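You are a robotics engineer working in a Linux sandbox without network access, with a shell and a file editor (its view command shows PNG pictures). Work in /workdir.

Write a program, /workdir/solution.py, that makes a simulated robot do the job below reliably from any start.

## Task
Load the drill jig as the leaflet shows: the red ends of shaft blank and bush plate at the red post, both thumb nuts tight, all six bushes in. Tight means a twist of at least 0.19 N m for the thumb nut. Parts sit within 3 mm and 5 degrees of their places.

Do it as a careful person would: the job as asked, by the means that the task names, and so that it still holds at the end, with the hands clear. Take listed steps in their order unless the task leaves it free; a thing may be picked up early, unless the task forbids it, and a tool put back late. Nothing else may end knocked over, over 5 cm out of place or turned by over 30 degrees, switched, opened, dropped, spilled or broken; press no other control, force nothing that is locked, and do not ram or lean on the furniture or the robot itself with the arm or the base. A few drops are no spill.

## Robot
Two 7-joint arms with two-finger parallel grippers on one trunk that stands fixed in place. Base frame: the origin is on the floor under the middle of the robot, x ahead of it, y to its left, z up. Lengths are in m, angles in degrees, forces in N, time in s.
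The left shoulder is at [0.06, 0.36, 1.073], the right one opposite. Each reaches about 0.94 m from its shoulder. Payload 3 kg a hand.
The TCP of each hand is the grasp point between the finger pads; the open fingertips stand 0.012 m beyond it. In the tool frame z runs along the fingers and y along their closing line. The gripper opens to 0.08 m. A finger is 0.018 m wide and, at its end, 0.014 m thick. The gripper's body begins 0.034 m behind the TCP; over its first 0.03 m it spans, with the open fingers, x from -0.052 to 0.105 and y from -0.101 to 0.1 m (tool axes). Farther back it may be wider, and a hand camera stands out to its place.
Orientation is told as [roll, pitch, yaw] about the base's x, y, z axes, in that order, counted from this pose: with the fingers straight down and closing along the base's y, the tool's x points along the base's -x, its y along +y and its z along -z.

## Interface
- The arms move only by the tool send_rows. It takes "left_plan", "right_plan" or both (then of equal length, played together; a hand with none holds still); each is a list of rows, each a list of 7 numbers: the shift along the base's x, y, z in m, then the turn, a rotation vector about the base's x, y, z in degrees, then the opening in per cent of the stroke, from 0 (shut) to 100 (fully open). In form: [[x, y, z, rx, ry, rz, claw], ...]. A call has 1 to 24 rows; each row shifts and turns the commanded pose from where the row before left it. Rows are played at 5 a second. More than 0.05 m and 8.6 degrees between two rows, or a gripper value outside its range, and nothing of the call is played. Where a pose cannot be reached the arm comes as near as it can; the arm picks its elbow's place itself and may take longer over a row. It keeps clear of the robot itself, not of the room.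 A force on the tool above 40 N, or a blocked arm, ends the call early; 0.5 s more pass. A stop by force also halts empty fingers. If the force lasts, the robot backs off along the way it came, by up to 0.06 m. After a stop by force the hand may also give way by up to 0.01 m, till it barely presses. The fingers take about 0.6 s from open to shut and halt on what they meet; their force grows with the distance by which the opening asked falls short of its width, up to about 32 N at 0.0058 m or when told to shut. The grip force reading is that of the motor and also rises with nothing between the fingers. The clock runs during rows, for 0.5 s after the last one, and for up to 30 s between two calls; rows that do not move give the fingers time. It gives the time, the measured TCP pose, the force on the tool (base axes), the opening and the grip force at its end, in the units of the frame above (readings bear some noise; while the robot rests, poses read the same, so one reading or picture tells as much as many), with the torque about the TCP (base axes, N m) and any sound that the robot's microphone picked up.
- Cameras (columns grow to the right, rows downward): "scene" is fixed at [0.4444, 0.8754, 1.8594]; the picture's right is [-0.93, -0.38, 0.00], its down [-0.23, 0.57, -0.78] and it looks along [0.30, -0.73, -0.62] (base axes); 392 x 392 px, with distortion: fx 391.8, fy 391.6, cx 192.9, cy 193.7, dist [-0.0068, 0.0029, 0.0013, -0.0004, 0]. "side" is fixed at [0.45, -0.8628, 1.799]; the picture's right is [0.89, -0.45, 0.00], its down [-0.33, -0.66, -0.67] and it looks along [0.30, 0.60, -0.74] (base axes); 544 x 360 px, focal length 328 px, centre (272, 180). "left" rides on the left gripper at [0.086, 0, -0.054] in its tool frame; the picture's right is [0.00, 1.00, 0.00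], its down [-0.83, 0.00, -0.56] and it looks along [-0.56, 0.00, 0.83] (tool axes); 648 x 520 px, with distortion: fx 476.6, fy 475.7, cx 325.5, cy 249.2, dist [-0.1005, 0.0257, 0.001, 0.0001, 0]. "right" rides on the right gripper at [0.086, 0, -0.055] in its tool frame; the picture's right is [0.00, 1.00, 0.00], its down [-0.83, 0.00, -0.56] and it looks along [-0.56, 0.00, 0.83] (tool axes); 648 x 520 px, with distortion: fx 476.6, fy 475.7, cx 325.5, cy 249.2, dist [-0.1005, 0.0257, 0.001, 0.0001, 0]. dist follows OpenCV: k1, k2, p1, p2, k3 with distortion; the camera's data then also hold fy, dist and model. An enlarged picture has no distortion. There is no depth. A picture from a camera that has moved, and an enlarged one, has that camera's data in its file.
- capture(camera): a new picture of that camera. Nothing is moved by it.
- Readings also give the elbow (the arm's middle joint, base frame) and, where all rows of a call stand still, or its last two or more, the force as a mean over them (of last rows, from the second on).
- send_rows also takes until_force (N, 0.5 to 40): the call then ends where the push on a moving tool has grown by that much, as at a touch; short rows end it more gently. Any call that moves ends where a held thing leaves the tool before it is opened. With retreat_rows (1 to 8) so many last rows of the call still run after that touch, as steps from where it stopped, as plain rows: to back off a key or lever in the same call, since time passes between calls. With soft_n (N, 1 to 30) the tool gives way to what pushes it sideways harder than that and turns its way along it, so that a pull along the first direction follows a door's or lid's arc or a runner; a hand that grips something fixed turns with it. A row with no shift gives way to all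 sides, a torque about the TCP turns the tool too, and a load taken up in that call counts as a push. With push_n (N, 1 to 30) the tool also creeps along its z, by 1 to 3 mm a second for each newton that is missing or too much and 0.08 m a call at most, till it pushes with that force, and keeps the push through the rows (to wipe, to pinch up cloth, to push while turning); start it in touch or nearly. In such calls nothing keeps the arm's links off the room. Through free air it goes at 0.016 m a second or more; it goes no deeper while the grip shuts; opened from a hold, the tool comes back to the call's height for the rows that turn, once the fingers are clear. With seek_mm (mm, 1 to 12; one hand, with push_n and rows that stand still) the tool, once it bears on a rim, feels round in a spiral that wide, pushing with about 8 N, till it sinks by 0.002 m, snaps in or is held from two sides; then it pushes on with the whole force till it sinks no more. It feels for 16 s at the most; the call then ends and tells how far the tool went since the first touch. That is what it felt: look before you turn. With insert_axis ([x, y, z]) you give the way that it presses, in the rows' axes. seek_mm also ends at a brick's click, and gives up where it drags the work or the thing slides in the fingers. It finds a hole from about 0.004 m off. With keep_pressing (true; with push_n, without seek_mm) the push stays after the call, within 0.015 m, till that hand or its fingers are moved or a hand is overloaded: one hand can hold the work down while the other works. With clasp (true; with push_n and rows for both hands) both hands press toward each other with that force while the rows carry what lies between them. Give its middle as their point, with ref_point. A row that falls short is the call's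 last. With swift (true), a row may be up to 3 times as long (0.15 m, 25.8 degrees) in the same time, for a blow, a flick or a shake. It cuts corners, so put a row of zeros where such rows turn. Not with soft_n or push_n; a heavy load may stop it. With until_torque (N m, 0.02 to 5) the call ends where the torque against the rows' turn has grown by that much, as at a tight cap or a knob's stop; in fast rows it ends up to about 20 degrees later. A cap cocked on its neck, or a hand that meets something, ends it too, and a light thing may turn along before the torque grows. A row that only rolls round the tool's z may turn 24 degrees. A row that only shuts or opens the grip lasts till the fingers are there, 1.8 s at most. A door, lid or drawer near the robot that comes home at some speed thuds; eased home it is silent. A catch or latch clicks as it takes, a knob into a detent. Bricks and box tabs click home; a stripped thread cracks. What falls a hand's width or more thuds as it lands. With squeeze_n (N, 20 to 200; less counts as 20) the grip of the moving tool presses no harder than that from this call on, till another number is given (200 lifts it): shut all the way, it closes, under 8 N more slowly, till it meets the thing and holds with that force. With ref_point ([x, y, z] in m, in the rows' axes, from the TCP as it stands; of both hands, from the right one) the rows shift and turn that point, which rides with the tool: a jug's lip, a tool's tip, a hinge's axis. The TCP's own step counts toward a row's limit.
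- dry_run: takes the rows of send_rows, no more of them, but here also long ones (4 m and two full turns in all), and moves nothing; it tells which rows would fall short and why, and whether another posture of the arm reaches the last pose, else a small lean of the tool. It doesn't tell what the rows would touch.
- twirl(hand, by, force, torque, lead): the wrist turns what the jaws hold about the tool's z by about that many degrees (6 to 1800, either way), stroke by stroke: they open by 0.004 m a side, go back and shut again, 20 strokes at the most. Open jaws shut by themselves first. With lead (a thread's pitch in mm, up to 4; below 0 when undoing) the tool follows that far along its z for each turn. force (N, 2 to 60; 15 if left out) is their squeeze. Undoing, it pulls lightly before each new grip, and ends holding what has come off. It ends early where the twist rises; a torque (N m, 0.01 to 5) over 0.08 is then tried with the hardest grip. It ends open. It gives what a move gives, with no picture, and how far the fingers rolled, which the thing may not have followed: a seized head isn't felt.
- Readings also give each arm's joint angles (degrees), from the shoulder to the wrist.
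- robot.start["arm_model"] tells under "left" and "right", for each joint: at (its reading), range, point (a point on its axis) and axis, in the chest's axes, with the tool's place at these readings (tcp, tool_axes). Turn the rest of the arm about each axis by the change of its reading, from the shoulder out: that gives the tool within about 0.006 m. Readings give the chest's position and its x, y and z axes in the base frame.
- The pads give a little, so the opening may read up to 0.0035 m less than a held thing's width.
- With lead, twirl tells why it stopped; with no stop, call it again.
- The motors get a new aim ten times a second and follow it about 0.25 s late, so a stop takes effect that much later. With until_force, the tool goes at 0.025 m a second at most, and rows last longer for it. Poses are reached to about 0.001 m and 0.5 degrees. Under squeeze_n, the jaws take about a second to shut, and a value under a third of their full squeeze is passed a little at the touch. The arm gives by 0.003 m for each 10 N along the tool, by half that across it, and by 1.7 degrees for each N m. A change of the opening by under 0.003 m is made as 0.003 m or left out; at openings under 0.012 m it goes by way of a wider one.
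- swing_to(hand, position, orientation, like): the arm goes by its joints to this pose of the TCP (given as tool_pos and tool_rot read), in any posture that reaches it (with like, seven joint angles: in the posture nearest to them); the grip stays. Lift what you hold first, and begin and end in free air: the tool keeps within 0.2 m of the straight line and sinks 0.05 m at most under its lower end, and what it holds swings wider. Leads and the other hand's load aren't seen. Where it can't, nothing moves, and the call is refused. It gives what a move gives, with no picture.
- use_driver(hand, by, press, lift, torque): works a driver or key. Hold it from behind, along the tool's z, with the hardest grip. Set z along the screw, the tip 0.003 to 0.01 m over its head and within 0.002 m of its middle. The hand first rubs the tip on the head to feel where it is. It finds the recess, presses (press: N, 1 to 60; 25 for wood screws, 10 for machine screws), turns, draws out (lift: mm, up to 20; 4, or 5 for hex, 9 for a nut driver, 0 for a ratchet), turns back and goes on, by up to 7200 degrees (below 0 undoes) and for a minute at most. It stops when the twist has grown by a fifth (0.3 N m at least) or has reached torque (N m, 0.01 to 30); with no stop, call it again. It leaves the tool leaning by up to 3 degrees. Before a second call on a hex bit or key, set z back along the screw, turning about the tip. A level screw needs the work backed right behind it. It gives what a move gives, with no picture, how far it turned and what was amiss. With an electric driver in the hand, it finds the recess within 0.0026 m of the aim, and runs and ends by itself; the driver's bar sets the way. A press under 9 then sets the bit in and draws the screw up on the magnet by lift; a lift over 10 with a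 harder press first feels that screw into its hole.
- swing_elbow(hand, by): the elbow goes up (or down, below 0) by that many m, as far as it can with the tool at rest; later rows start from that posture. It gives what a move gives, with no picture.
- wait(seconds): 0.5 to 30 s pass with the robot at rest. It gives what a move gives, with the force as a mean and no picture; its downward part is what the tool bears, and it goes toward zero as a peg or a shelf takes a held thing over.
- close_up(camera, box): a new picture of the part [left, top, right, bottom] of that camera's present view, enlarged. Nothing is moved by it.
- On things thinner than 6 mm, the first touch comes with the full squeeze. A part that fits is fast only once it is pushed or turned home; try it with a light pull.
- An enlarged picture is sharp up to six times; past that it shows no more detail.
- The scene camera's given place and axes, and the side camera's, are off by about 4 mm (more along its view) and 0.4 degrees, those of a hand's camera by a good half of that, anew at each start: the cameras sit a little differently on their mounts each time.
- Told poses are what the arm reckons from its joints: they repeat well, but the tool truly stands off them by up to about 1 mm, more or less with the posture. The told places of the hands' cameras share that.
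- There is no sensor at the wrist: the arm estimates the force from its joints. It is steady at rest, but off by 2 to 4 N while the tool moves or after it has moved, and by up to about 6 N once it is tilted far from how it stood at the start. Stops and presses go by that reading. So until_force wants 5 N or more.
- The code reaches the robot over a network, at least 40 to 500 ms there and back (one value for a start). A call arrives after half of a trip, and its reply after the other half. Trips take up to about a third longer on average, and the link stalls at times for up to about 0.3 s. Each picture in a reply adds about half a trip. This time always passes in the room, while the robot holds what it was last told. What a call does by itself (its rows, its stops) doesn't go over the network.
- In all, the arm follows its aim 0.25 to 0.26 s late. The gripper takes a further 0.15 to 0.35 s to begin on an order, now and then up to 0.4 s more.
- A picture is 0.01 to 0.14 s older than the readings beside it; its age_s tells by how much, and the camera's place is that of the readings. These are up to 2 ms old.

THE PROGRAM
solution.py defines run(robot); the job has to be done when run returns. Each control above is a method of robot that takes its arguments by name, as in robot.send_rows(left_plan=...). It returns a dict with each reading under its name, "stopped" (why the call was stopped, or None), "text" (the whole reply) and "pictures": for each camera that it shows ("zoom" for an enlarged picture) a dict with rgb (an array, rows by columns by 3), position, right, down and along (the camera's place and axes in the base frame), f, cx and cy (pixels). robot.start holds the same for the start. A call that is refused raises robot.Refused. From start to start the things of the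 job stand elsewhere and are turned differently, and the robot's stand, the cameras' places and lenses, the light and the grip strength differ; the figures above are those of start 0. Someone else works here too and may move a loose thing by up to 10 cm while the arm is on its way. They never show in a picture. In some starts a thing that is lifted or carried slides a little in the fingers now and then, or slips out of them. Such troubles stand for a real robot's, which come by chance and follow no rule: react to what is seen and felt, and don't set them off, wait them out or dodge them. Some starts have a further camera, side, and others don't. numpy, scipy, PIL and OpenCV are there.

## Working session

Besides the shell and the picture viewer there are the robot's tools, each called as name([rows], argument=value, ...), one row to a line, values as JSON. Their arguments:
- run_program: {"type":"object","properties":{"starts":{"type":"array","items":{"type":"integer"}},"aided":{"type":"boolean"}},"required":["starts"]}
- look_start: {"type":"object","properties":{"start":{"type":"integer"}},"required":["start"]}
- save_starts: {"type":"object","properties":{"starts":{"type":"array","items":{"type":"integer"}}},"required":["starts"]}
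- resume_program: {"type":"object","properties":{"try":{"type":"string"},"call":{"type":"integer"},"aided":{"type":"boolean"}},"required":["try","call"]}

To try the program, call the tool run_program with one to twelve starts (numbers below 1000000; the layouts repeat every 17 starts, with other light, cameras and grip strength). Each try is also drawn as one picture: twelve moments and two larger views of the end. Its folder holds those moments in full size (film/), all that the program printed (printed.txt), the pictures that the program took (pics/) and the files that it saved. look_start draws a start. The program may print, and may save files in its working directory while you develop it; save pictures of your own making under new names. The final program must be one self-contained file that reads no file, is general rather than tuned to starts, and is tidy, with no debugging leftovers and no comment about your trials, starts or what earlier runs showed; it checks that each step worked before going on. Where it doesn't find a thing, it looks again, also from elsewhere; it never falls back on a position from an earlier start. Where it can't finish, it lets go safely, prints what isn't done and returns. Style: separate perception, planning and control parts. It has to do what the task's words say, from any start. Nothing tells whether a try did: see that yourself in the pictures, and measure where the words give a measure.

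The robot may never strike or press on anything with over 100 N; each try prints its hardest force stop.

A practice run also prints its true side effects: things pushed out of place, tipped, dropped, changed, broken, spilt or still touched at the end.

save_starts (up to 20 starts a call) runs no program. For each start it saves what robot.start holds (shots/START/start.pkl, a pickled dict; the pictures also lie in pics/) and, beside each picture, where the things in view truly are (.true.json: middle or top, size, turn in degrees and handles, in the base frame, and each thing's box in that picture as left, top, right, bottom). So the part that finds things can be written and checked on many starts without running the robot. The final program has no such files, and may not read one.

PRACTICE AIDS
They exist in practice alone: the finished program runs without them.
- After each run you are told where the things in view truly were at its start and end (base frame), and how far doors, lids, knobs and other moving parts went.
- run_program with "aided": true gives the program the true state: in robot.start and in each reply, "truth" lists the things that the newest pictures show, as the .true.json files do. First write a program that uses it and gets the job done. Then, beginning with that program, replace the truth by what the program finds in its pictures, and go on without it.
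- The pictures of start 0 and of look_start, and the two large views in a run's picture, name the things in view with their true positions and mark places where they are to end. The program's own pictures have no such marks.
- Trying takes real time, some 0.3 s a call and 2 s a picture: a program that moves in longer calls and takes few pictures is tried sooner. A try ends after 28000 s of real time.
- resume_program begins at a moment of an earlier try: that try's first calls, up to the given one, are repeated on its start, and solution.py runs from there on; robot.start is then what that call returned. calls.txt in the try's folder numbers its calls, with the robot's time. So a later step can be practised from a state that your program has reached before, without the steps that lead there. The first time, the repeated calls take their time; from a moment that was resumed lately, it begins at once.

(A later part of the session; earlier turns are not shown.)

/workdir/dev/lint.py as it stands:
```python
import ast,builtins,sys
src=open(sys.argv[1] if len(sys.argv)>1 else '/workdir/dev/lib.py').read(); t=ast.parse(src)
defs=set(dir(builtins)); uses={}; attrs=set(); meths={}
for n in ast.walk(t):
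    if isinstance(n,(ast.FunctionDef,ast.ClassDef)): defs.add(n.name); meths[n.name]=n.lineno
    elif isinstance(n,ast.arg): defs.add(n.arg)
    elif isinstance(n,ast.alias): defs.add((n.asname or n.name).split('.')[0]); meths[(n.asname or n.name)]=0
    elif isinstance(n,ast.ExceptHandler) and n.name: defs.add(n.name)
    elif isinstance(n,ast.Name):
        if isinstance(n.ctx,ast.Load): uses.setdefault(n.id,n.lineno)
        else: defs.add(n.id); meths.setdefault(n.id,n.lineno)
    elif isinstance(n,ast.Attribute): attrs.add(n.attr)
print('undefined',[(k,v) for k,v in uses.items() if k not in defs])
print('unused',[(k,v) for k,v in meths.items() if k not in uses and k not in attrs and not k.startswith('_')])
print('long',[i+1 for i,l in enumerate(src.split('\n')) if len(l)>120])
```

run_program(starts=[90,91,92,93,94,95,96,97,98,99])

```text
start 90: the program ran to its end; ended at 1612 s after 592 calls; force stops 0; side effects: none; picture: runs/049_start90/film.png
truly, at the start (base frame, m): vee block middle [0.565, -0.524, 0.815], turned 77.0 degrees; vee block middle [0.492, -0.547, 0.815], turned 76.0 degrees; shaft blank middle [0.474, -0.28, 0.819], turned 90.0 degrees; bush plate middle [0.531, -0.3, 0.806], turned -92.0 degrees; drill bush middle [0.467, -0.043, 0.81], turned 22.0 degrees; drill bush middle [0.486, -0.003, 0.81], turned 150.0 degrees; drill bush middle [0.669, 0.04, 0.81], turned 143.0 degrees; drill bush middle [0.689, -0.072, 0.81], turned -145.0 degrees; drill bush middle [0.628, 0.022, 0.81], turned -51.0 degrees; drill bush middle [0.688, -0.211, 0.81], turned -61.0 degrees; thumb nut middle [0.489, -0.116, 0.807], turned 158.0 degrees; thumb nut middle [0.445, -0.493, 0.807], turned 20.0 degrees; yellow plug middle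 [0.55, 0.076, 0.806], turned -180.0 degrees; blue plug middle [0.521, 0.071, 0.806], turned -180.0 degrees; red plug middle [0.494, 0.076, 0.806], turned 0.0 degrees; green plug middle [0.463, 0.071, 0.806], turned -180.0 degrees
truly, at the end (base frame, m): vee block middle [0.622, -0.334, 0.825], turned 90.0 degrees; vee block middle [0.622, -0.218, 0.825], turned 90.0 degrees; shaft blank middle [0.622, -0.28, 0.838], turned -90.0 degrees; bush plate middle [0.622, -0.28, 0.849], turned -90.0 degrees; drill bush middle [0.622, -0.352, 0.855], turned 21.0 degrees; drill bush middle [0.622, -0.206, 0.855], turned 49.0 degrees; drill bush middle [0.622, -0.259, 0.855], turned -158.0 degrees; drill bush middle [0.622, -0.287, 0.855], turned -45.0 degrees; drill bush middle [0.622, -0.313, 0.855], turned -11.0 degrees; drill bush middle [0.622, -0.232, 0.855], turned -141.0 degrees; thumb nut middle [0.622, -0.414, 0.862], turned 127.0 degrees; thumb nut middle [0.622, -0.146, 0.862], turned -9.0 degrees; reject crate middle [0.82, -0.14, 0.837], turned -90.0 degrees; idle roller middle [0.772, -0.46, 0.85], turned to 0.0 degrees (shut 0.0, open 360.0); driven roller middle [0.798, -0.46, 0.85], turned to 0.0 degrees (shut 0.0, open 360.0); yellow plug middle [0.55, 0.076, 0.806], turned -180.0 degrees
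truly, parts that move: power key of the roller stand slides from 0 (shut) to 2 (open) mm: -0 at the start, -0 to -0 on the way, -0 at the end; idle roller turns from 0 (shut) to 360 (open) degrees: 0 at the start, 0 to 0 on the way, 0 at the end; driven roller turns from 0 (shut) to 360 (open) degrees: 0 at the start, 0 to 0 on the way, 0 at the end; digital scale tare button slides from 0 (shut) to 2 (open) mm: -0 at the start, -0 to -0 on the way, -0 at the end; right bench drawer slides from 0 (shut) to 340 (open) mm: 0 at the start, 0 to 0 on the way, 0 at the end
The jig is loaded.

start 91: the program ran to its end; ended at 1087 s after 424 calls; force stops 1, the hardest at 40 N; side effects: none; picture: runs/049_start91/film.png
truly, at the start (base frame, m): vee block middle [0.648, -0.43, 0.815], turned -8.0 degrees; vee block middle [0.696, -0.302, 0.815], turned 169.0 degrees; shaft blank middle [0.474, -0.23, 0.819], turned 90.0 degrees; bush plate middle [0.545, -0.211, 0.806], turned -86.0 degrees; drill bush middle [0.466, -0.058, 0.81], turned -96.0 degrees; drill bush middle [0.534, -0.026, 0.815], turned -90.0 degrees; drill bush middle [0.611, -0.057, 0.81], turned -114.0 degrees; drill bush middle [0.551, 0.073, 0.81], turned 171.0 degrees; drill bush middle [0.674, -0.021, 0.81], turned 23.0 degrees; drill bush middle [0.59, 0.104, 0.81], turned -119.0 degrees; thumb nut middle [0.468, -0.008, 0.807], turned -88.0 degrees; thumb nut middle [0.522, -0.503, 0.807], turned -64.0 degrees; yellow plug middle [0.55, 0.126, 0.806], turned -180.0 degrees; blue plug middle [0.521, 0.121, 0.806], turned -180.0 degrees; red plug middle [0.494, 0.126, 0.806], turned 0.0 degrees; green plug middle [0.463, 0.121, 0.806], turned -180.0 degrees
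truly, at the end (base frame, m): vee block middle [0.622, -0.284, 0.825], turned -90.0 degrees; vee block middle [0.622, -0.168, 0.825], turned 90.0 degrees; shaft blank middle [0.622, -0.229, 0.838], turned -90.0 degrees; bush plate middle [0.622, -0.23, 0.849], turned -90.0 degrees; drill bush middle [0.622, -0.182, 0.855], turned -76.0 degrees; drill bush middle [0.622, -0.155, 0.855], turned -90.0 degrees; drill bush middle [0.622, -0.303, 0.855], turned 145.0 degrees; drill bush middle [0.622, -0.236, 0.855], turned 171.0 degrees; drill bush middle [0.622, -0.21, 0.855], turned 123.0 degrees; drill bush middle [0.622, -0.264, 0.855], turned -59.0 degrees; thumb nut middle [0.622, -0.096, 0.862], turned -117.0 degrees; thumb nut middle [0.622, -0.364, 0.862], turned -99.0 degrees; idle roller middle [0.772, -0.41, 0.85], turned to 0.0 degrees (shut 0.0, open 360.0); power key of the roller stand middle [0.742, -0.41, 0.821], slid to -0.0 (shut 0.0, open 0.002); driven roller middle [0.798, -0.41, 0.85], turned to 0.0 degrees (shut 0.0, open 360.0); reject crate middle [0.82, -0.09, 0.837], turned -90.0 degrees
truly, parts that move: idle roller turns from 0 (shut) to 360 (open) degrees: 0 at the start, 0 to 0 on the way, 0 at the end; power key of the roller stand slides from 0 (shut) to 2 (open) mm: -0 at the start, -0 to -0 on the way, -0 at the end; driven roller turns from 0 (shut) to 360 (open) degrees: 0 at the start, 0 to 0 on the way, 0 at the end; right bench drawer slides from 0 (shut) to 340 (open) mm: 0 at the start, 0 to 0 on the way, 0 at the end
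The jig is loaded.

start 92: the program ran to its end; ended at 1302 s after 480 calls; force stops 0; side effects: none; picture: runs/049_start92/film.png
truly, at the start (base frame, m): vee block middle [0.724, -0.485, 0.815], turned -48.0 degrees; vee block middle [0.573, -0.493, 0.815], turned 161.0 degrees; shaft blank middle [0.524, -0.23, 0.819], turned 90.0 degrees; bush plate middle [0.583, -0.208, 0.806], turned -102.0 degrees; drill bush middle [0.65, -0.062, 0.81], turned 0.0 degrees; drill bush middle [0.513, 0.024, 0.81], turned -6.0 degrees; drill bush middle [0.734, -0.054, 0.81], turned -77.0 degrees; drill bush middle [0.649, 0.114, 0.81], turned -38.0 degrees; drill bush middle [0.732, -0.008, 0.81], turned 23.0 degrees; drill bush middle [0.715, 0.056, 0.81], turned -47.0 degrees; thumb nut middle [0.512, -0.025, 0.807], turned -93.0 degrees; thumb nut middle [0.521, -0.405, 0.807], turned 98.0 degrees; yellow plug middle [0.6, 0.126, 0.806], turned 180.0 degrees; blue plug middle [0.571, 0.121, 0.806], turned 180.0 degrees; red plug middle [0.544, 0.126, 0.806], turned 0.0 degrees; green plug middle [0.513, 0.121, 0.806], turned 180.0 degrees
truly, at the end (base frame, m): vee block middle [0.672, -0.284, 0.825], turned -90.0 degrees; vee block middle [0.672, -0.168, 0.825], turned 90.0 degrees; shaft blank middle [0.672, -0.23, 0.838], turned -90.0 degrees; bush plate middle [0.672, -0.23, 0.849], turned -90.0 degrees; drill bush middle [0.673, -0.236, 0.855], turned 0.0 degrees; drill bush middle [0.673, -0.155, 0.855], turned -6.0 degrees; drill bush middle [0.672, -0.182, 0.855], turned -166.0 degrees; drill bush middle [0.673, -0.302, 0.855], turned 12.0 degrees; drill bush middle [0.672, -0.263, 0.855], turned -8.0 degrees; drill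 bush middle [0.673, -0.209, 0.855], turned -47.0 degrees; thumb nut middle [0.672, -0.096, 0.862], turned -141.0 degrees; thumb nut middle [0.672, -0.364, 0.862], turned 71.0 degrees; idle roller middle [0.821, -0.41, 0.85], turned to 0.0 degrees (shut 0.0, open 360.0); power key of the roller stand middle [0.792, -0.41, 0.821], slid to -0.0 (shut 0.0, open 0.002); driven roller middle [0.848, -0.41, 0.85], turned to 0.0 degrees (shut 0.0, open 360.0); reject crate middle [0.87, -0.09, 0.837], turned -90.0 degrees
truly, parts that move: idle roller turns from 0 (shut) to 360 (open) degrees: 0 at the start, 0 to 0 on the way, 0 at the end; power key of the roller stand slides from 0 (shut) to 2 (open) mm: -0 at the start, -0 to -0 on the way, -0 at the end; driven roller turns from 0 (shut) to 360 (open) degrees: 0 at the start, 0 to 0 on the way, 0 at the end; right bench drawer slides from 0 (shut) to 340 (open) mm: 0 at the start, 0 to 0 on the way, 0 at the end
Setback: the thumb nut slipped out of the fingers.
Setback: the drill bush slipped out of the fingers.
The jig is loaded.

start 93: the program ran to its end; ended at 1270 s after 437 calls; force stops 1, the hardest at 40 N; side effects: none; picture: runs/049_start93/film.png
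truly, at the start (base frame, m): vee block middle [0.487, -0.525, 0.815], turned -9.0 degrees; vee block middle [0.633, -0.508, 0.815], turned 151.0 degrees; shaft blank middle [0.474, -0.28, 0.819], turned 90.0 degrees; bush plate middle [0.548, -0.263, 0.806], turned -90.0 degrees; drill bush middle [0.543, -0.009, 0.81], turned 25.0 degrees; drill bush middle [0.686, -0.058, 0.81], turned -26.0 degrees; drill bush middle [0.632, -0.108, 0.81], turned 8.0 degrees; drill bush middle [0.597, -0.111, 0.81], turned 140.0 degrees; drill bush middle [0.643, -0.024, 0.81], turned 168.0 degrees; drill bush middle [0.669, -0.097, 0.81], turned -38.0 degrees; thumb nut middle [0.474, -0.021, 0.807], turned 136.0 degrees; thumb nut middle [0.492, -0.463, 0.807], turned -87.0 degrees; yellow plug middle [0.55, 0.076, 0.806], turned -180.0 degrees; blue plug middle [0.521, 0.071, 0.806], turned -180.0 degrees; red plug middle [0.494, 0.076, 0.806], turned 0.0 degrees; green plug middle [0.463, 0.071, 0.806], turned -180.0 degrees
truly, at the end (base frame, m): vee block middle [0.622, -0.218, 0.825], turned -90.0 degrees; vee block middle [0.622, -0.334, 0.825], turned 90.0 degrees; shaft blank middle [0.622, -0.279, 0.838], turned -90.0 degrees; bush plate middle [0.622, -0.28, 0.849], turned -90.0 degrees; drill bush middle [0.622, -0.259, 0.855], turned 24.0 degrees; drill bush middle [0.623, -0.285, 0.855], turned -115.0 degrees; drill bush middle [0.623, -0.204, 0.855], turned 9.0 degrees; drill bush middle [0.622, -0.232, 0.855], turned 140.0 degrees; drill bush middle [0.623, -0.313, 0.855], turned 139.0 degrees; drill bush middle [0.622, -0.352, 0.855], turned 53.0 degrees; thumb nut middle [0.622, -0.146, 0.862], turned 105.0 degrees; thumb nut middle [0.622, -0.414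, 0.862], turned -115.0 degrees; idle roller middle [0.772, -0.46, 0.85], turned to 0.0 degrees (shut 0.0, open 360.0); driven roller middle [0.798, -0.46, 0.85], turned to 0.0 degrees (shut 0.0, open 360.0); reject crate middle [0.82, -0.14, 0.837], turned -90.0 degrees
truly, parts that move: idle roller turns from 0 (shut) to 360 (open) degrees: 0 at the start, 0 to 0 on the way, 0 at the end; power key of the roller stand slides from 0 (shut) to 2 (open) mm: -0 at the start, -0 to -0 on the way, -0 at the end; driven roller turns from 0 (shut) to 360 (open) degrees: 0 at the start, 0 to 0 on the way, 0 at the end; right bench drawer slides from 0 (shut) to 340 (open) mm: 0 at the start, 0 to 0 on the way, 0 at the end; digital scale tare button slides from 0 (shut) to 2 (open) mm: -0 at the start, -0 to -0 on the way, -0 at the end
The jig is loaded.

start 94: the program ran to its end; ended at 1179 s after 457 calls; force stops 0; side effects: none; picture: runs/049_start94/film.png
truly, at the start (base frame, m): vee block middle [0.434, -0.458, 0.815], turned -174.0 degrees; vee block middle [0.495, -0.473, 0.815], turned -172.0 degrees; shaft blank middle [0.424, -0.28, 0.819], turned 90.0 degrees; bush plate middle [0.498, -0.267, 0.806], turned -87.0 degrees; drill bush middle [0.463, 0.02, 0.81], turned -153.0 degrees; drill bush middle [0.484, -0.076, 0.815], turned -90.0 degrees; drill bush middle [0.647, -0.081, 0.81], turned -69.0 degrees; drill bush middle [0.612, 0.023, 0.81], turned -45.0 degrees; drill bush middle [0.418, -0.058, 0.81], turned 150.0 degrees; drill bush middle [0.634, -0.028, 0.81], turned 66.0 degrees; thumb nut middle [0.414, -0.011, 0.807], turned -49.0 degrees; thumb nut middle [0.387, -0.445, 0.807], turned -3.0 degrees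; yellow plug middle [0.5, 0.076, 0.806], turned -180.0 degrees; blue plug middle [0.471, 0.071, 0.806], turned -180.0 degrees; red plug middle [0.444, 0.076, 0.806], turned 0.0 degrees; green plug middle [0.413, 0.071, 0.806], turned -180.0 degrees
truly, at the end (base frame, m): vee block middle [0.572, -0.334, 0.825], turned -90.0 degrees; vee block middle [0.572, -0.218, 0.825], turned -90.0 degrees; shaft blank middle [0.572, -0.28, 0.838], turned -90.0 degrees; bush plate middle [0.572, -0.28, 0.849], turned -90.0 degrees; drill bush middle [0.573, -0.352, 0.855], turned 157.0 degrees; drill bush middle [0.572, -0.206, 0.855], turned -89.0 degrees; drill bush middle [0.572, -0.314, 0.855], turned 33.0 degrees; drill bush middle [0.572, -0.287, 0.855], turned -145.0 degrees; drill bush middle [0.572, -0.26, 0.855], turned 151.0 degrees; drill bush middle [0.572, -0.233, 0.855], turned -23.0 degrees; thumb nut middle [0.572, -0.146, 0.862], turned -77.0 degrees; thumb nut middle [0.572, -0.414, 0.862], turned -72.0 degrees; idle roller middle [0.722, -0.46, 0.85], turned to 0.0 degrees (shut 0.0, open 360.0); power key of the roller stand middle [0.692, -0.46, 0.821], slid to -0.0 (shut 0.0, open 0.002); driven roller middle [0.748, -0.46, 0.85], turned to 0.0 degrees (shut 0.0, open 360.0); reject crate middle [0.77, -0.14, 0.837], turned -90.0 degrees
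truly, parts that move: idle roller turns from 0 (shut) to 360 (open) degrees: 0 at the start, 0 to 0 on the way, 0 at the end; power key of the roller stand slides from 0 (shut) to 2 (open) mm: -0 at the start, -0 to -0 on the way, -0 at the end; driven roller turns from 0 (shut) to 360 (open) degrees: 0 at the start, 0 to 0 on the way, 0 at the end; digital scale tare button slides from 0 (shut) to 2 (open) mm: -0 at the start, -0 to -0 on the way, -0 at the end
Setback: the vee block slipped out of the fingers.
The jig is loaded.

start 95: the program ran to its end; ended at 1165 s after 402 calls; force stops 0; side effects: none; picture: runs/049_start95/film.png
truly, at the start (base frame, m): vee block middle [0.481, -0.473, 0.815], turned -8.0 degrees; vee block middle [0.637, -0.429, 0.815], turned -3.0 degrees; shaft blank middle [0.424, -0.23, 0.819], turned 90.0 degrees; bush plate middle [0.487, -0.227, 0.806], turned -91.0 degrees; drill bush middle [0.436, 0.049, 0.81], turned 108.0 degrees; drill bush middle [0.482, 0.068, 0.81], turned -106.0 degrees; drill bush middle [0.547, 0.089, 0.81], turned -8.0 degrees; drill bush middle [0.605, 0.015, 0.81], turned -177.0 degrees; drill bush middle [0.641, -0.175, 0.81], turned 10.0 degrees; drill bush middle [0.606, 0.063, 0.81], turned -110.0 degrees; thumb nut middle [0.423, -0.041, 0.807], turned -33.0 degrees; thumb nut middle [0.451, -0.41, 0.807], turned -7.0 degrees; idle roller middle [0.722, -0.41, 0.85], turned to 0.0 degrees (shut 0.0, open 360.0); power key of the roller stand middle [0.692, -0.41, 0.821], slid to -0.0 (shut 0.0, open 0.002); driven roller middle [0.748, -0.41, 0.85], turned to 0.0 degrees (shut 0.0, open 360.0); green plug middle [0.413, 0.121, 0.806], turned -180.0 degrees
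truly, at the end (base frame, m): vee block middle [0.572, -0.168, 0.825], turned -90.0 degrees; vee block middle [0.572, -0.284, 0.825], turned 90.0 degrees; shaft blank middle [0.572, -0.23, 0.838], turned -90.0 degrees; bush plate middle [0.572, -0.23, 0.849], turned -90.0 degrees; drill bush middle [0.572, -0.21, 0.855], turned 107.0 degrees; drill bush middle [0.573, -0.302, 0.855], turned -116.0 degrees; drill bush middle [0.573, -0.155, 0.855], turned -88.0 degrees; drill bush middle [0.573, -0.236, 0.855], turned -106.0 degrees; drill bush middle [0.572, -0.182, 0.855], turned -90.0 degrees; drill bush middle [0.572, -0.264, 0.855], turned -110.0 degrees; thumb nut middle [0.572, -0.096, 0.862], turned -67.0 degrees; thumb nut middle [0.572, -0.364, 0.862], turned 171.0 degrees; idle roller middle [0.722, -0.41, 0.85], turned to 0.0 degrees (shut 0.0, open 360.0); power key of the roller stand middle [0.692, -0.41, 0.821], slid to -0.0 (shut 0.0, open 0.002); driven roller middle [0.748, -0.41, 0.85], turned to 0.0 degrees (shut 0.0, open 360.0); reject crate middle [0.77, -0.09, 0.837], turned -90.0 degrees
truly, parts that move: idle roller turns from 0 (shut) to 360 (open) degrees: 0 at the start, 0 to 0 on the way, 0 at the end; power key of the roller stand slides from 0 (shut) to 2 (open) mm: -0 at the start, -0 to -0 on the way, -0 at the end; driven roller turns from 0 (shut) to 360 (open) degrees: 0 at the start, 0 to 0 on the way, 0 at the end; right bench drawer slides from 0 (shut) to 340 (open) mm: 0 at the start, 0 to 0 on the way, 0 at the end
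The jig is loaded.

start 96: the program ran to its end; ended at 1314 s after 500 calls; force stops 0; side effects: none; picture: runs/049_start96/film.png
truly, at the start (base frame, m): vee block middle [0.522, -0.506, 0.815], turned 17.0 degrees; vee block middle [0.708, -0.437, 0.815], turned 48.0 degrees; shaft blank middle [0.524, -0.23, 0.819], turned 90.0 degrees; bush plate middle [0.587, -0.216, 0.806], turned -84.0 degrees; drill bush middle [0.505, -0.018, 0.81], turned 175.0 degrees; drill bush middle [0.722, 0.024, 0.81], turned -25.0 degrees; drill bush middle [0.744, 0.095, 0.81], turned -123.0 degrees; drill bush middle [0.62, -0.026, 0.815], turned -90.0 degrees; drill bush middle [0.65, 0.076, 0.81], turned 135.0 degrees; drill bush middle [0.661, -0.059, 0.81], turned 25.0 degrees; thumb nut middle [0.515, 0.03, 0.807], turned 19.0 degrees; thumb nut middle [0.643, -0.493, 0.807], turned 36.0 degrees; blue plug middle [0.571, 0.121, 0.806], turned -180.0 degrees; yellow plug middle [0.6, 0.126, 0.806], turned -180.0 degrees; red plug middle [0.544, 0.126, 0.806], turned 0.0 degrees; green plug middle [0.513, 0.121, 0.806], turned -180.0 degrees
truly, at the end (base frame, m): vee block middle [0.672, -0.168, 0.825], turned 90.0 degrees; vee block middle [0.672, -0.284, 0.825], turned 90.0 degrees; shaft blank middle [0.672, -0.231, 0.838], turned -90.0 degrees; bush plate middle [0.672, -0.23, 0.849], turned -90.0 degrees; drill bush middle [0.672, -0.263, 0.855], turned 165.0 degrees; drill bush middle [0.672, -0.182, 0.855], turned -115.0 degrees; drill bush middle [0.672, -0.236, 0.855], turned -73.0 degrees; drill bush middle [0.672, -0.155, 0.855], turned -88.0 degrees; drill bush middle [0.672, -0.209, 0.855], turned 97.0 degrees; drill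 bush middle [0.672, -0.302, 0.855], turned -5.0 degrees; thumb nut middle [0.672, -0.096, 0.862], turned -13.0 degrees; thumb nut middle [0.672, -0.364, 0.862], turned 11.0 degrees; idle roller middle [0.822, -0.41, 0.85], turned to 0.0 degrees (shut 0.0, open 360.0); power key of the roller stand middle [0.792, -0.41, 0.821], slid to -0.0 (shut 0.0, open 0.002); driven roller middle [0.848, -0.41, 0.85], turned to 0.0 degrees (shut 0.0, open 360.0); reject crate middle [0.87, -0.09, 0.837], turned -90.0 degrees
truly, parts that move: power key of the roller stand slides from 0 (shut) to 2 (open) mm: -0 at the start, -0 to -0 on the way, -0 at the end; idle roller turns from 0 (shut) to 360 (open) degrees: 0 at the start, 0 to 0 on the way, 0 at the end; driven roller turns from 0 (shut) to 360 (open) degrees: 0 at the start, 0 to 0 on the way, 0 at the end
The jig is loaded.

start 97: the program ran to its end; ended at 2779 s after 789 calls; force stops 0; side effects: none; picture: runs/049_start97/film.png
truly, at the start (base frame, m): vee block middle [0.563, -0.548, 0.815], turned -21.0 degrees; vee block middle [0.637, -0.631, 0.815], turned 138.0 degrees; shaft blank middle [0.524, -0.33, 0.819], turned 90.0 degrees; bush plate middle [0.588, -0.33, 0.806], turned 90.0 degrees; drill bush middle [0.658, -0.058, 0.81], turned 129.0 degrees; drill bush middle [0.539, -0.053, 0.81], turned -39.0 degrees; drill bush middle [0.68, -0.097, 0.81], turned 25.0 degrees; drill bush middle [0.557, -0.116, 0.81], turned 12.0 degrees; drill bush middle [0.73, -0.052, 0.81], turned -14.0 degrees; drill bush middle [0.743, -0.176, 0.81], turned 116.0 degrees; thumb nut middle [0.527, -0.156, 0.807], turned 17.0 degrees; thumb nut middle [0.521, -0.491, 0.807], turned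 58.0 degrees; green plug middle [0.513, 0.021, 0.806], turned -180.0 degrees; red plug middle [0.544, 0.026, 0.806], turned 0.0 degrees; blue plug middle [0.571, 0.021, 0.806], turned -180.0 degrees; yellow plug middle [0.6, 0.026, 0.806], turned -180.0 degrees
truly, at the end (base frame, m): vee block middle [0.672, -0.384, 0.825], turned -90.0 degrees; vee block middle [0.672, -0.268, 0.825], turned 90.0 degrees; shaft blank middle [0.672, -0.33, 0.838], turned -90.0 degrees; bush plate middle [0.672, -0.33, 0.849], turned -90.0 degrees; drill bush middle [0.672, -0.31, 0.855], turned 30.0 degrees; drill bush middle [0.672, -0.336, 0.855], turned -49.0 degrees; drill bush middle [0.672, -0.364, 0.855], turned -5.0 degrees; drill bush middle [0.672, -0.403, 0.855], turned 51.0 degrees; drill bush middle [0.672, -0.282, 0.855], turned -95.0 degrees; drill bush middle [0.672, -0.255, 0.855], turned 47.0 degrees; thumb nut middle [0.672, -0.464, 0.862], turned -11.0 degrees; thumb nut middle [0.672, -0.196, 0.862], turned 29.0 degrees; idle roller middle [0.822, -0.51, 0.85], turned to 0.0 degrees (shut 0.0, open 360.0); power key of the roller stand middle [0.792, -0.51, 0.821], slid to -0.0 (shut 0.0, open 0.002); driven roller middle [0.849, -0.51, 0.85], turned to 0.0 degrees (shut 0.0, open 360.0); reject crate middle [0.87, -0.19, 0.837], turned -90.0 degrees
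truly, parts that move: idle roller turns from 0 (shut) to 360 (open) degrees: 0 at the start, 0 to 0 on the way, 0 at the end; power key of the roller stand slides from 0 (shut) to 2 (open) mm: -0 at the start, -0 to -0 on the way, -0 at the end; driven roller turns from 0 (shut) to 360 (open) degrees: 0 at the start, 0 to 0 on the way, 0 at the end; right bench drawer slides from 0 (shut) to 340 (open) mm: 0 at the start, 0 to 0 on the way, 0 at the end
Setback: the fingers didn't close on the drill bush.
Setback: the drill bush is no longer there.
Setback: the fingers didn't close on the drill bush.
The jig is loaded.

start 98: the program ran to its end; ended at 2343 s after 736 calls; force stops 0; side effects: none; picture: runs/049_start98/film.png
truly, at the start (base frame, m): vee block middle [0.676, -0.546, 0.815], turned -93.0 degrees; vee block middle [0.634, -0.487, 0.815], turned -29.0 degrees; shaft blank middle [0.474, -0.28, 0.819], turned 90.0 degrees; bush plate middle [0.543, -0.3, 0.806], turned -96.0 degrees; drill bush middle [0.659, 0.06, 0.81], turned 104.0 degrees; drill bush middle [0.568, -0.015, 0.81], turned 115.0 degrees; drill bush middle [0.589, -0.112, 0.81], turned -16.0 degrees; drill bush middle [0.661, -0.031, 0.81], turned 145.0 degrees; drill bush middle [0.692, -0.103, 0.81], turned 17.0 degrees; drill bush middle [0.64, -0.077, 0.807], turned -155.0 degrees; thumb nut middle [0.475, -0.005, 0.807], turned -113.0 degrees; thumb nut middle [0.515, -0.538, 0.807], turned 138.0 degrees; yellow plug middle [0.55, 0.076, 0.806], turned -180.0 degrees; blue plug middle [0.521, 0.071, 0.806], turned -180.0 degrees; red plug middle [0.494, 0.076, 0.806], turned 0.0 degrees; green plug middle [0.463, 0.071, 0.806], turned -180.0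 degrees
truly, at the end (base frame, m): vee block middle [0.622, -0.218, 0.825], turned -90.0 degrees; vee block middle [0.622, -0.334, 0.825], turned -90.0 degrees; shaft blank middle [0.622, -0.279, 0.838], turned -90.0 degrees; bush plate middle [0.622, -0.28, 0.849], turned -90.0 degrees; drill bush middle [0.622, -0.259, 0.855], turned 124.0 degrees; drill bush middle [0.622, -0.313, 0.855], turned -55.0 degrees; drill bush middle [0.622, -0.232, 0.855], turned -29.0 degrees; drill bush middle [0.622, -0.286, 0.855], turned 125.0 degrees; drill bush middle [0.622, -0.352, 0.855], turned 121.0 degrees; drill bush middle [0.622, -0.205, 0.855], turned 124.0 degrees; thumb nut middle [0.622, -0.146, 0.862], turned -143.0 degrees; thumb nut middle [0.622, -0.414, 0.862], turned 105.0 degrees; reject crate middle [0.82, -0.14, 0.837], turned -90.0 degrees; idle roller middle [0.772, -0.46, 0.85], turned to 0.0 degrees (shut 0.0, open 360.0); power key of the roller stand middle [0.742, -0.46, 0.821], slid to -0.0 (shut 0.0, open 0.002); driven roller middle [0.798, -0.46, 0.85], turned to 0.0 degrees (shut 0.0, open 360.0)
truly, parts that move: power key of the roller stand slides from 0 (shut) to 2 (open) mm: -0 at the start, -0 to -0 on the way, -0 at the end; idle roller turns from 0 (shut) to 360 (open) degrees: 0 at the start, 0 to 0 on the way, 0 at the end; driven roller turns from 0 (shut) to 360 (open) degrees: 0 at the start, 0 to 0 on the way, 0 at the end; digital scale tare button slides from 0 (shut) to 2 (open) mm: -0 at the start, -0 to -0 on the way, -0 at the end; right bench drawer slides from 0 (shut) to 340 (open) mm: 0 at the start, 0 to 0 on the way, 0 at the end
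The jig is loaded.

start 99: the program ran to its end; ended at 1650 s after 590 calls; force stops 0; side effects: none; picture: runs/049_start99/film.png
truly, at the start (base frame, m): vee block middle [0.54, -0.52, 0.815], turned -83.0 degrees; vee block middle [0.682, -0.546, 0.815], turned 143.0 degrees; shaft blank middle [0.474, -0.28, 0.819], turned 90.0 degrees; bush plate middle [0.538, -0.28, 0.806], turned -89.0 degrees; drill bush middle [0.577, 0.017, 0.81], turned 141.0 degrees; drill bush middle [0.532, -0.115, 0.808], turned -177.0 degrees; drill bush middle [0.452, -0.001, 0.81], turned 65.0 degrees; drill bush middle [0.622, -0.106, 0.808], turned 179.0 degrees; drill bush middle [0.661, -0.017, 0.81], turned 109.0 degrees; drill bush middle [0.658, 0.028, 0.81], turned 35.0 degrees; thumb nut middle [0.472, -0.069, 0.807], turned 42.0 degrees; thumb nut middle [0.476, -0.448, 0.807], turned -67.0 degrees; yellow plug middle [0.55, 0.076, 0.806], turned 180.0 degrees; blue plug middle [0.521, 0.071, 0.806], turned 180.0 degrees; red plug middle [0.494, 0.076, 0.806], turned 0.0 degrees; green plug middle [0.463, 0.071, 0.806], turned 180.0 degrees
truly, at the end (base frame, m): vee block middle [0.622, -0.218, 0.825], turned -90.0 degrees; vee block middle [0.622, -0.334, 0.825], turned 90.0 degrees; shaft blank middle [0.622, -0.28, 0.838], turned -90.0 degrees; bush plate middle [0.622, -0.28, 0.849], turned -90.0 degrees; drill bush middle [0.622, -0.313, 0.855], turned 140.0 degrees; drill bush middle [0.622, -0.26, 0.855], turned -122.0 degrees; drill bush middle [0.622, -0.232, 0.855], turned 84.0 degrees; drill bush middle [0.622, -0.205, 0.855], turned 105.0 degrees; drill bush middle [0.622, -0.353, 0.855], turned 102.0 degrees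; drill bush middle [0.622, -0.287, 0.855], turned -25.0 degrees; thumb nut middle [0.622, -0.146, 0.862], turned 12.0 degrees; thumb nut middle [0.622, -0.414, 0.862], turned -102.0 degrees; idle roller middle [0.771, -0.46, 0.85], turned to 0.0 degrees (shut 0.0, open 360.0); driven roller middle [0.798, -0.46, 0.85], turned to 0.0 degrees (shut 0.0, open 360.0); reject crate middle [0.82, -0.14, 0.837], turned -90.0 degrees
truly, parts that move: idle roller turns from 0 (shut) to 360 (open) degrees: 0 at the start, 0 to 0 on the way, 0 at the end; power key of the roller stand slides from 0 (shut) to 2 (open) mm: -0 at the start, -0 to -0 on the way, -0 at the end; driven roller turns from 0 (shut) to 360 (open) degrees: 0 at the start, 0 to 0 on the way, 0 at the end; right bench drawer slides from 0 (shut) to 340 (open) mm: 0 at the start, 0 to 0 on the way, 0 at the end
Setback: the vee block is no longer there.
The jig is loaded.
```

```bash
cd /workdir; cmp solution.py runs/049_start90/solution.py && echo "same as tried"; python3 dev/lint.py; grep -n "open(\|pickle\|truth" solution.py | head; python3 - <<'E'
import cv2,numpy as np
t=[]
for s in range(90,100):
    im=cv2.imread(f'runs/049_start{s}/film.png')[600:,700:1220]; im=cv2.resize(im,(390,300)); cv2.putText(im,str(s),(8,24),0,0.8,(255,255,255),2); t.append(im)
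cv2.imwrite('dev/ends49.png',np.vstack([np.hstack(t[:5]),np.hstack(t[5:])]))
E
```

```text
same as tried
undefined []
unused []
long []
```

View /workdir/dev/ends49.png

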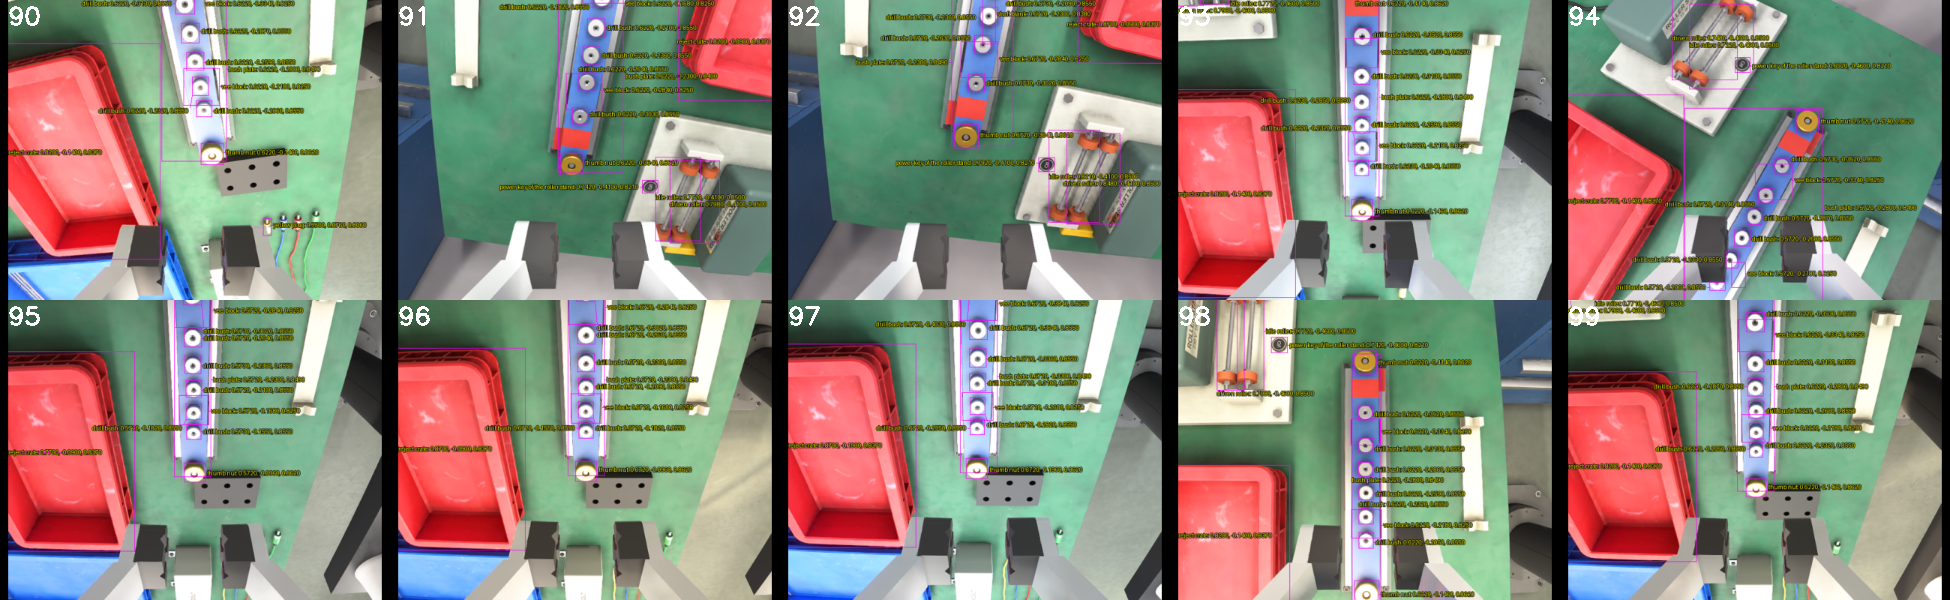

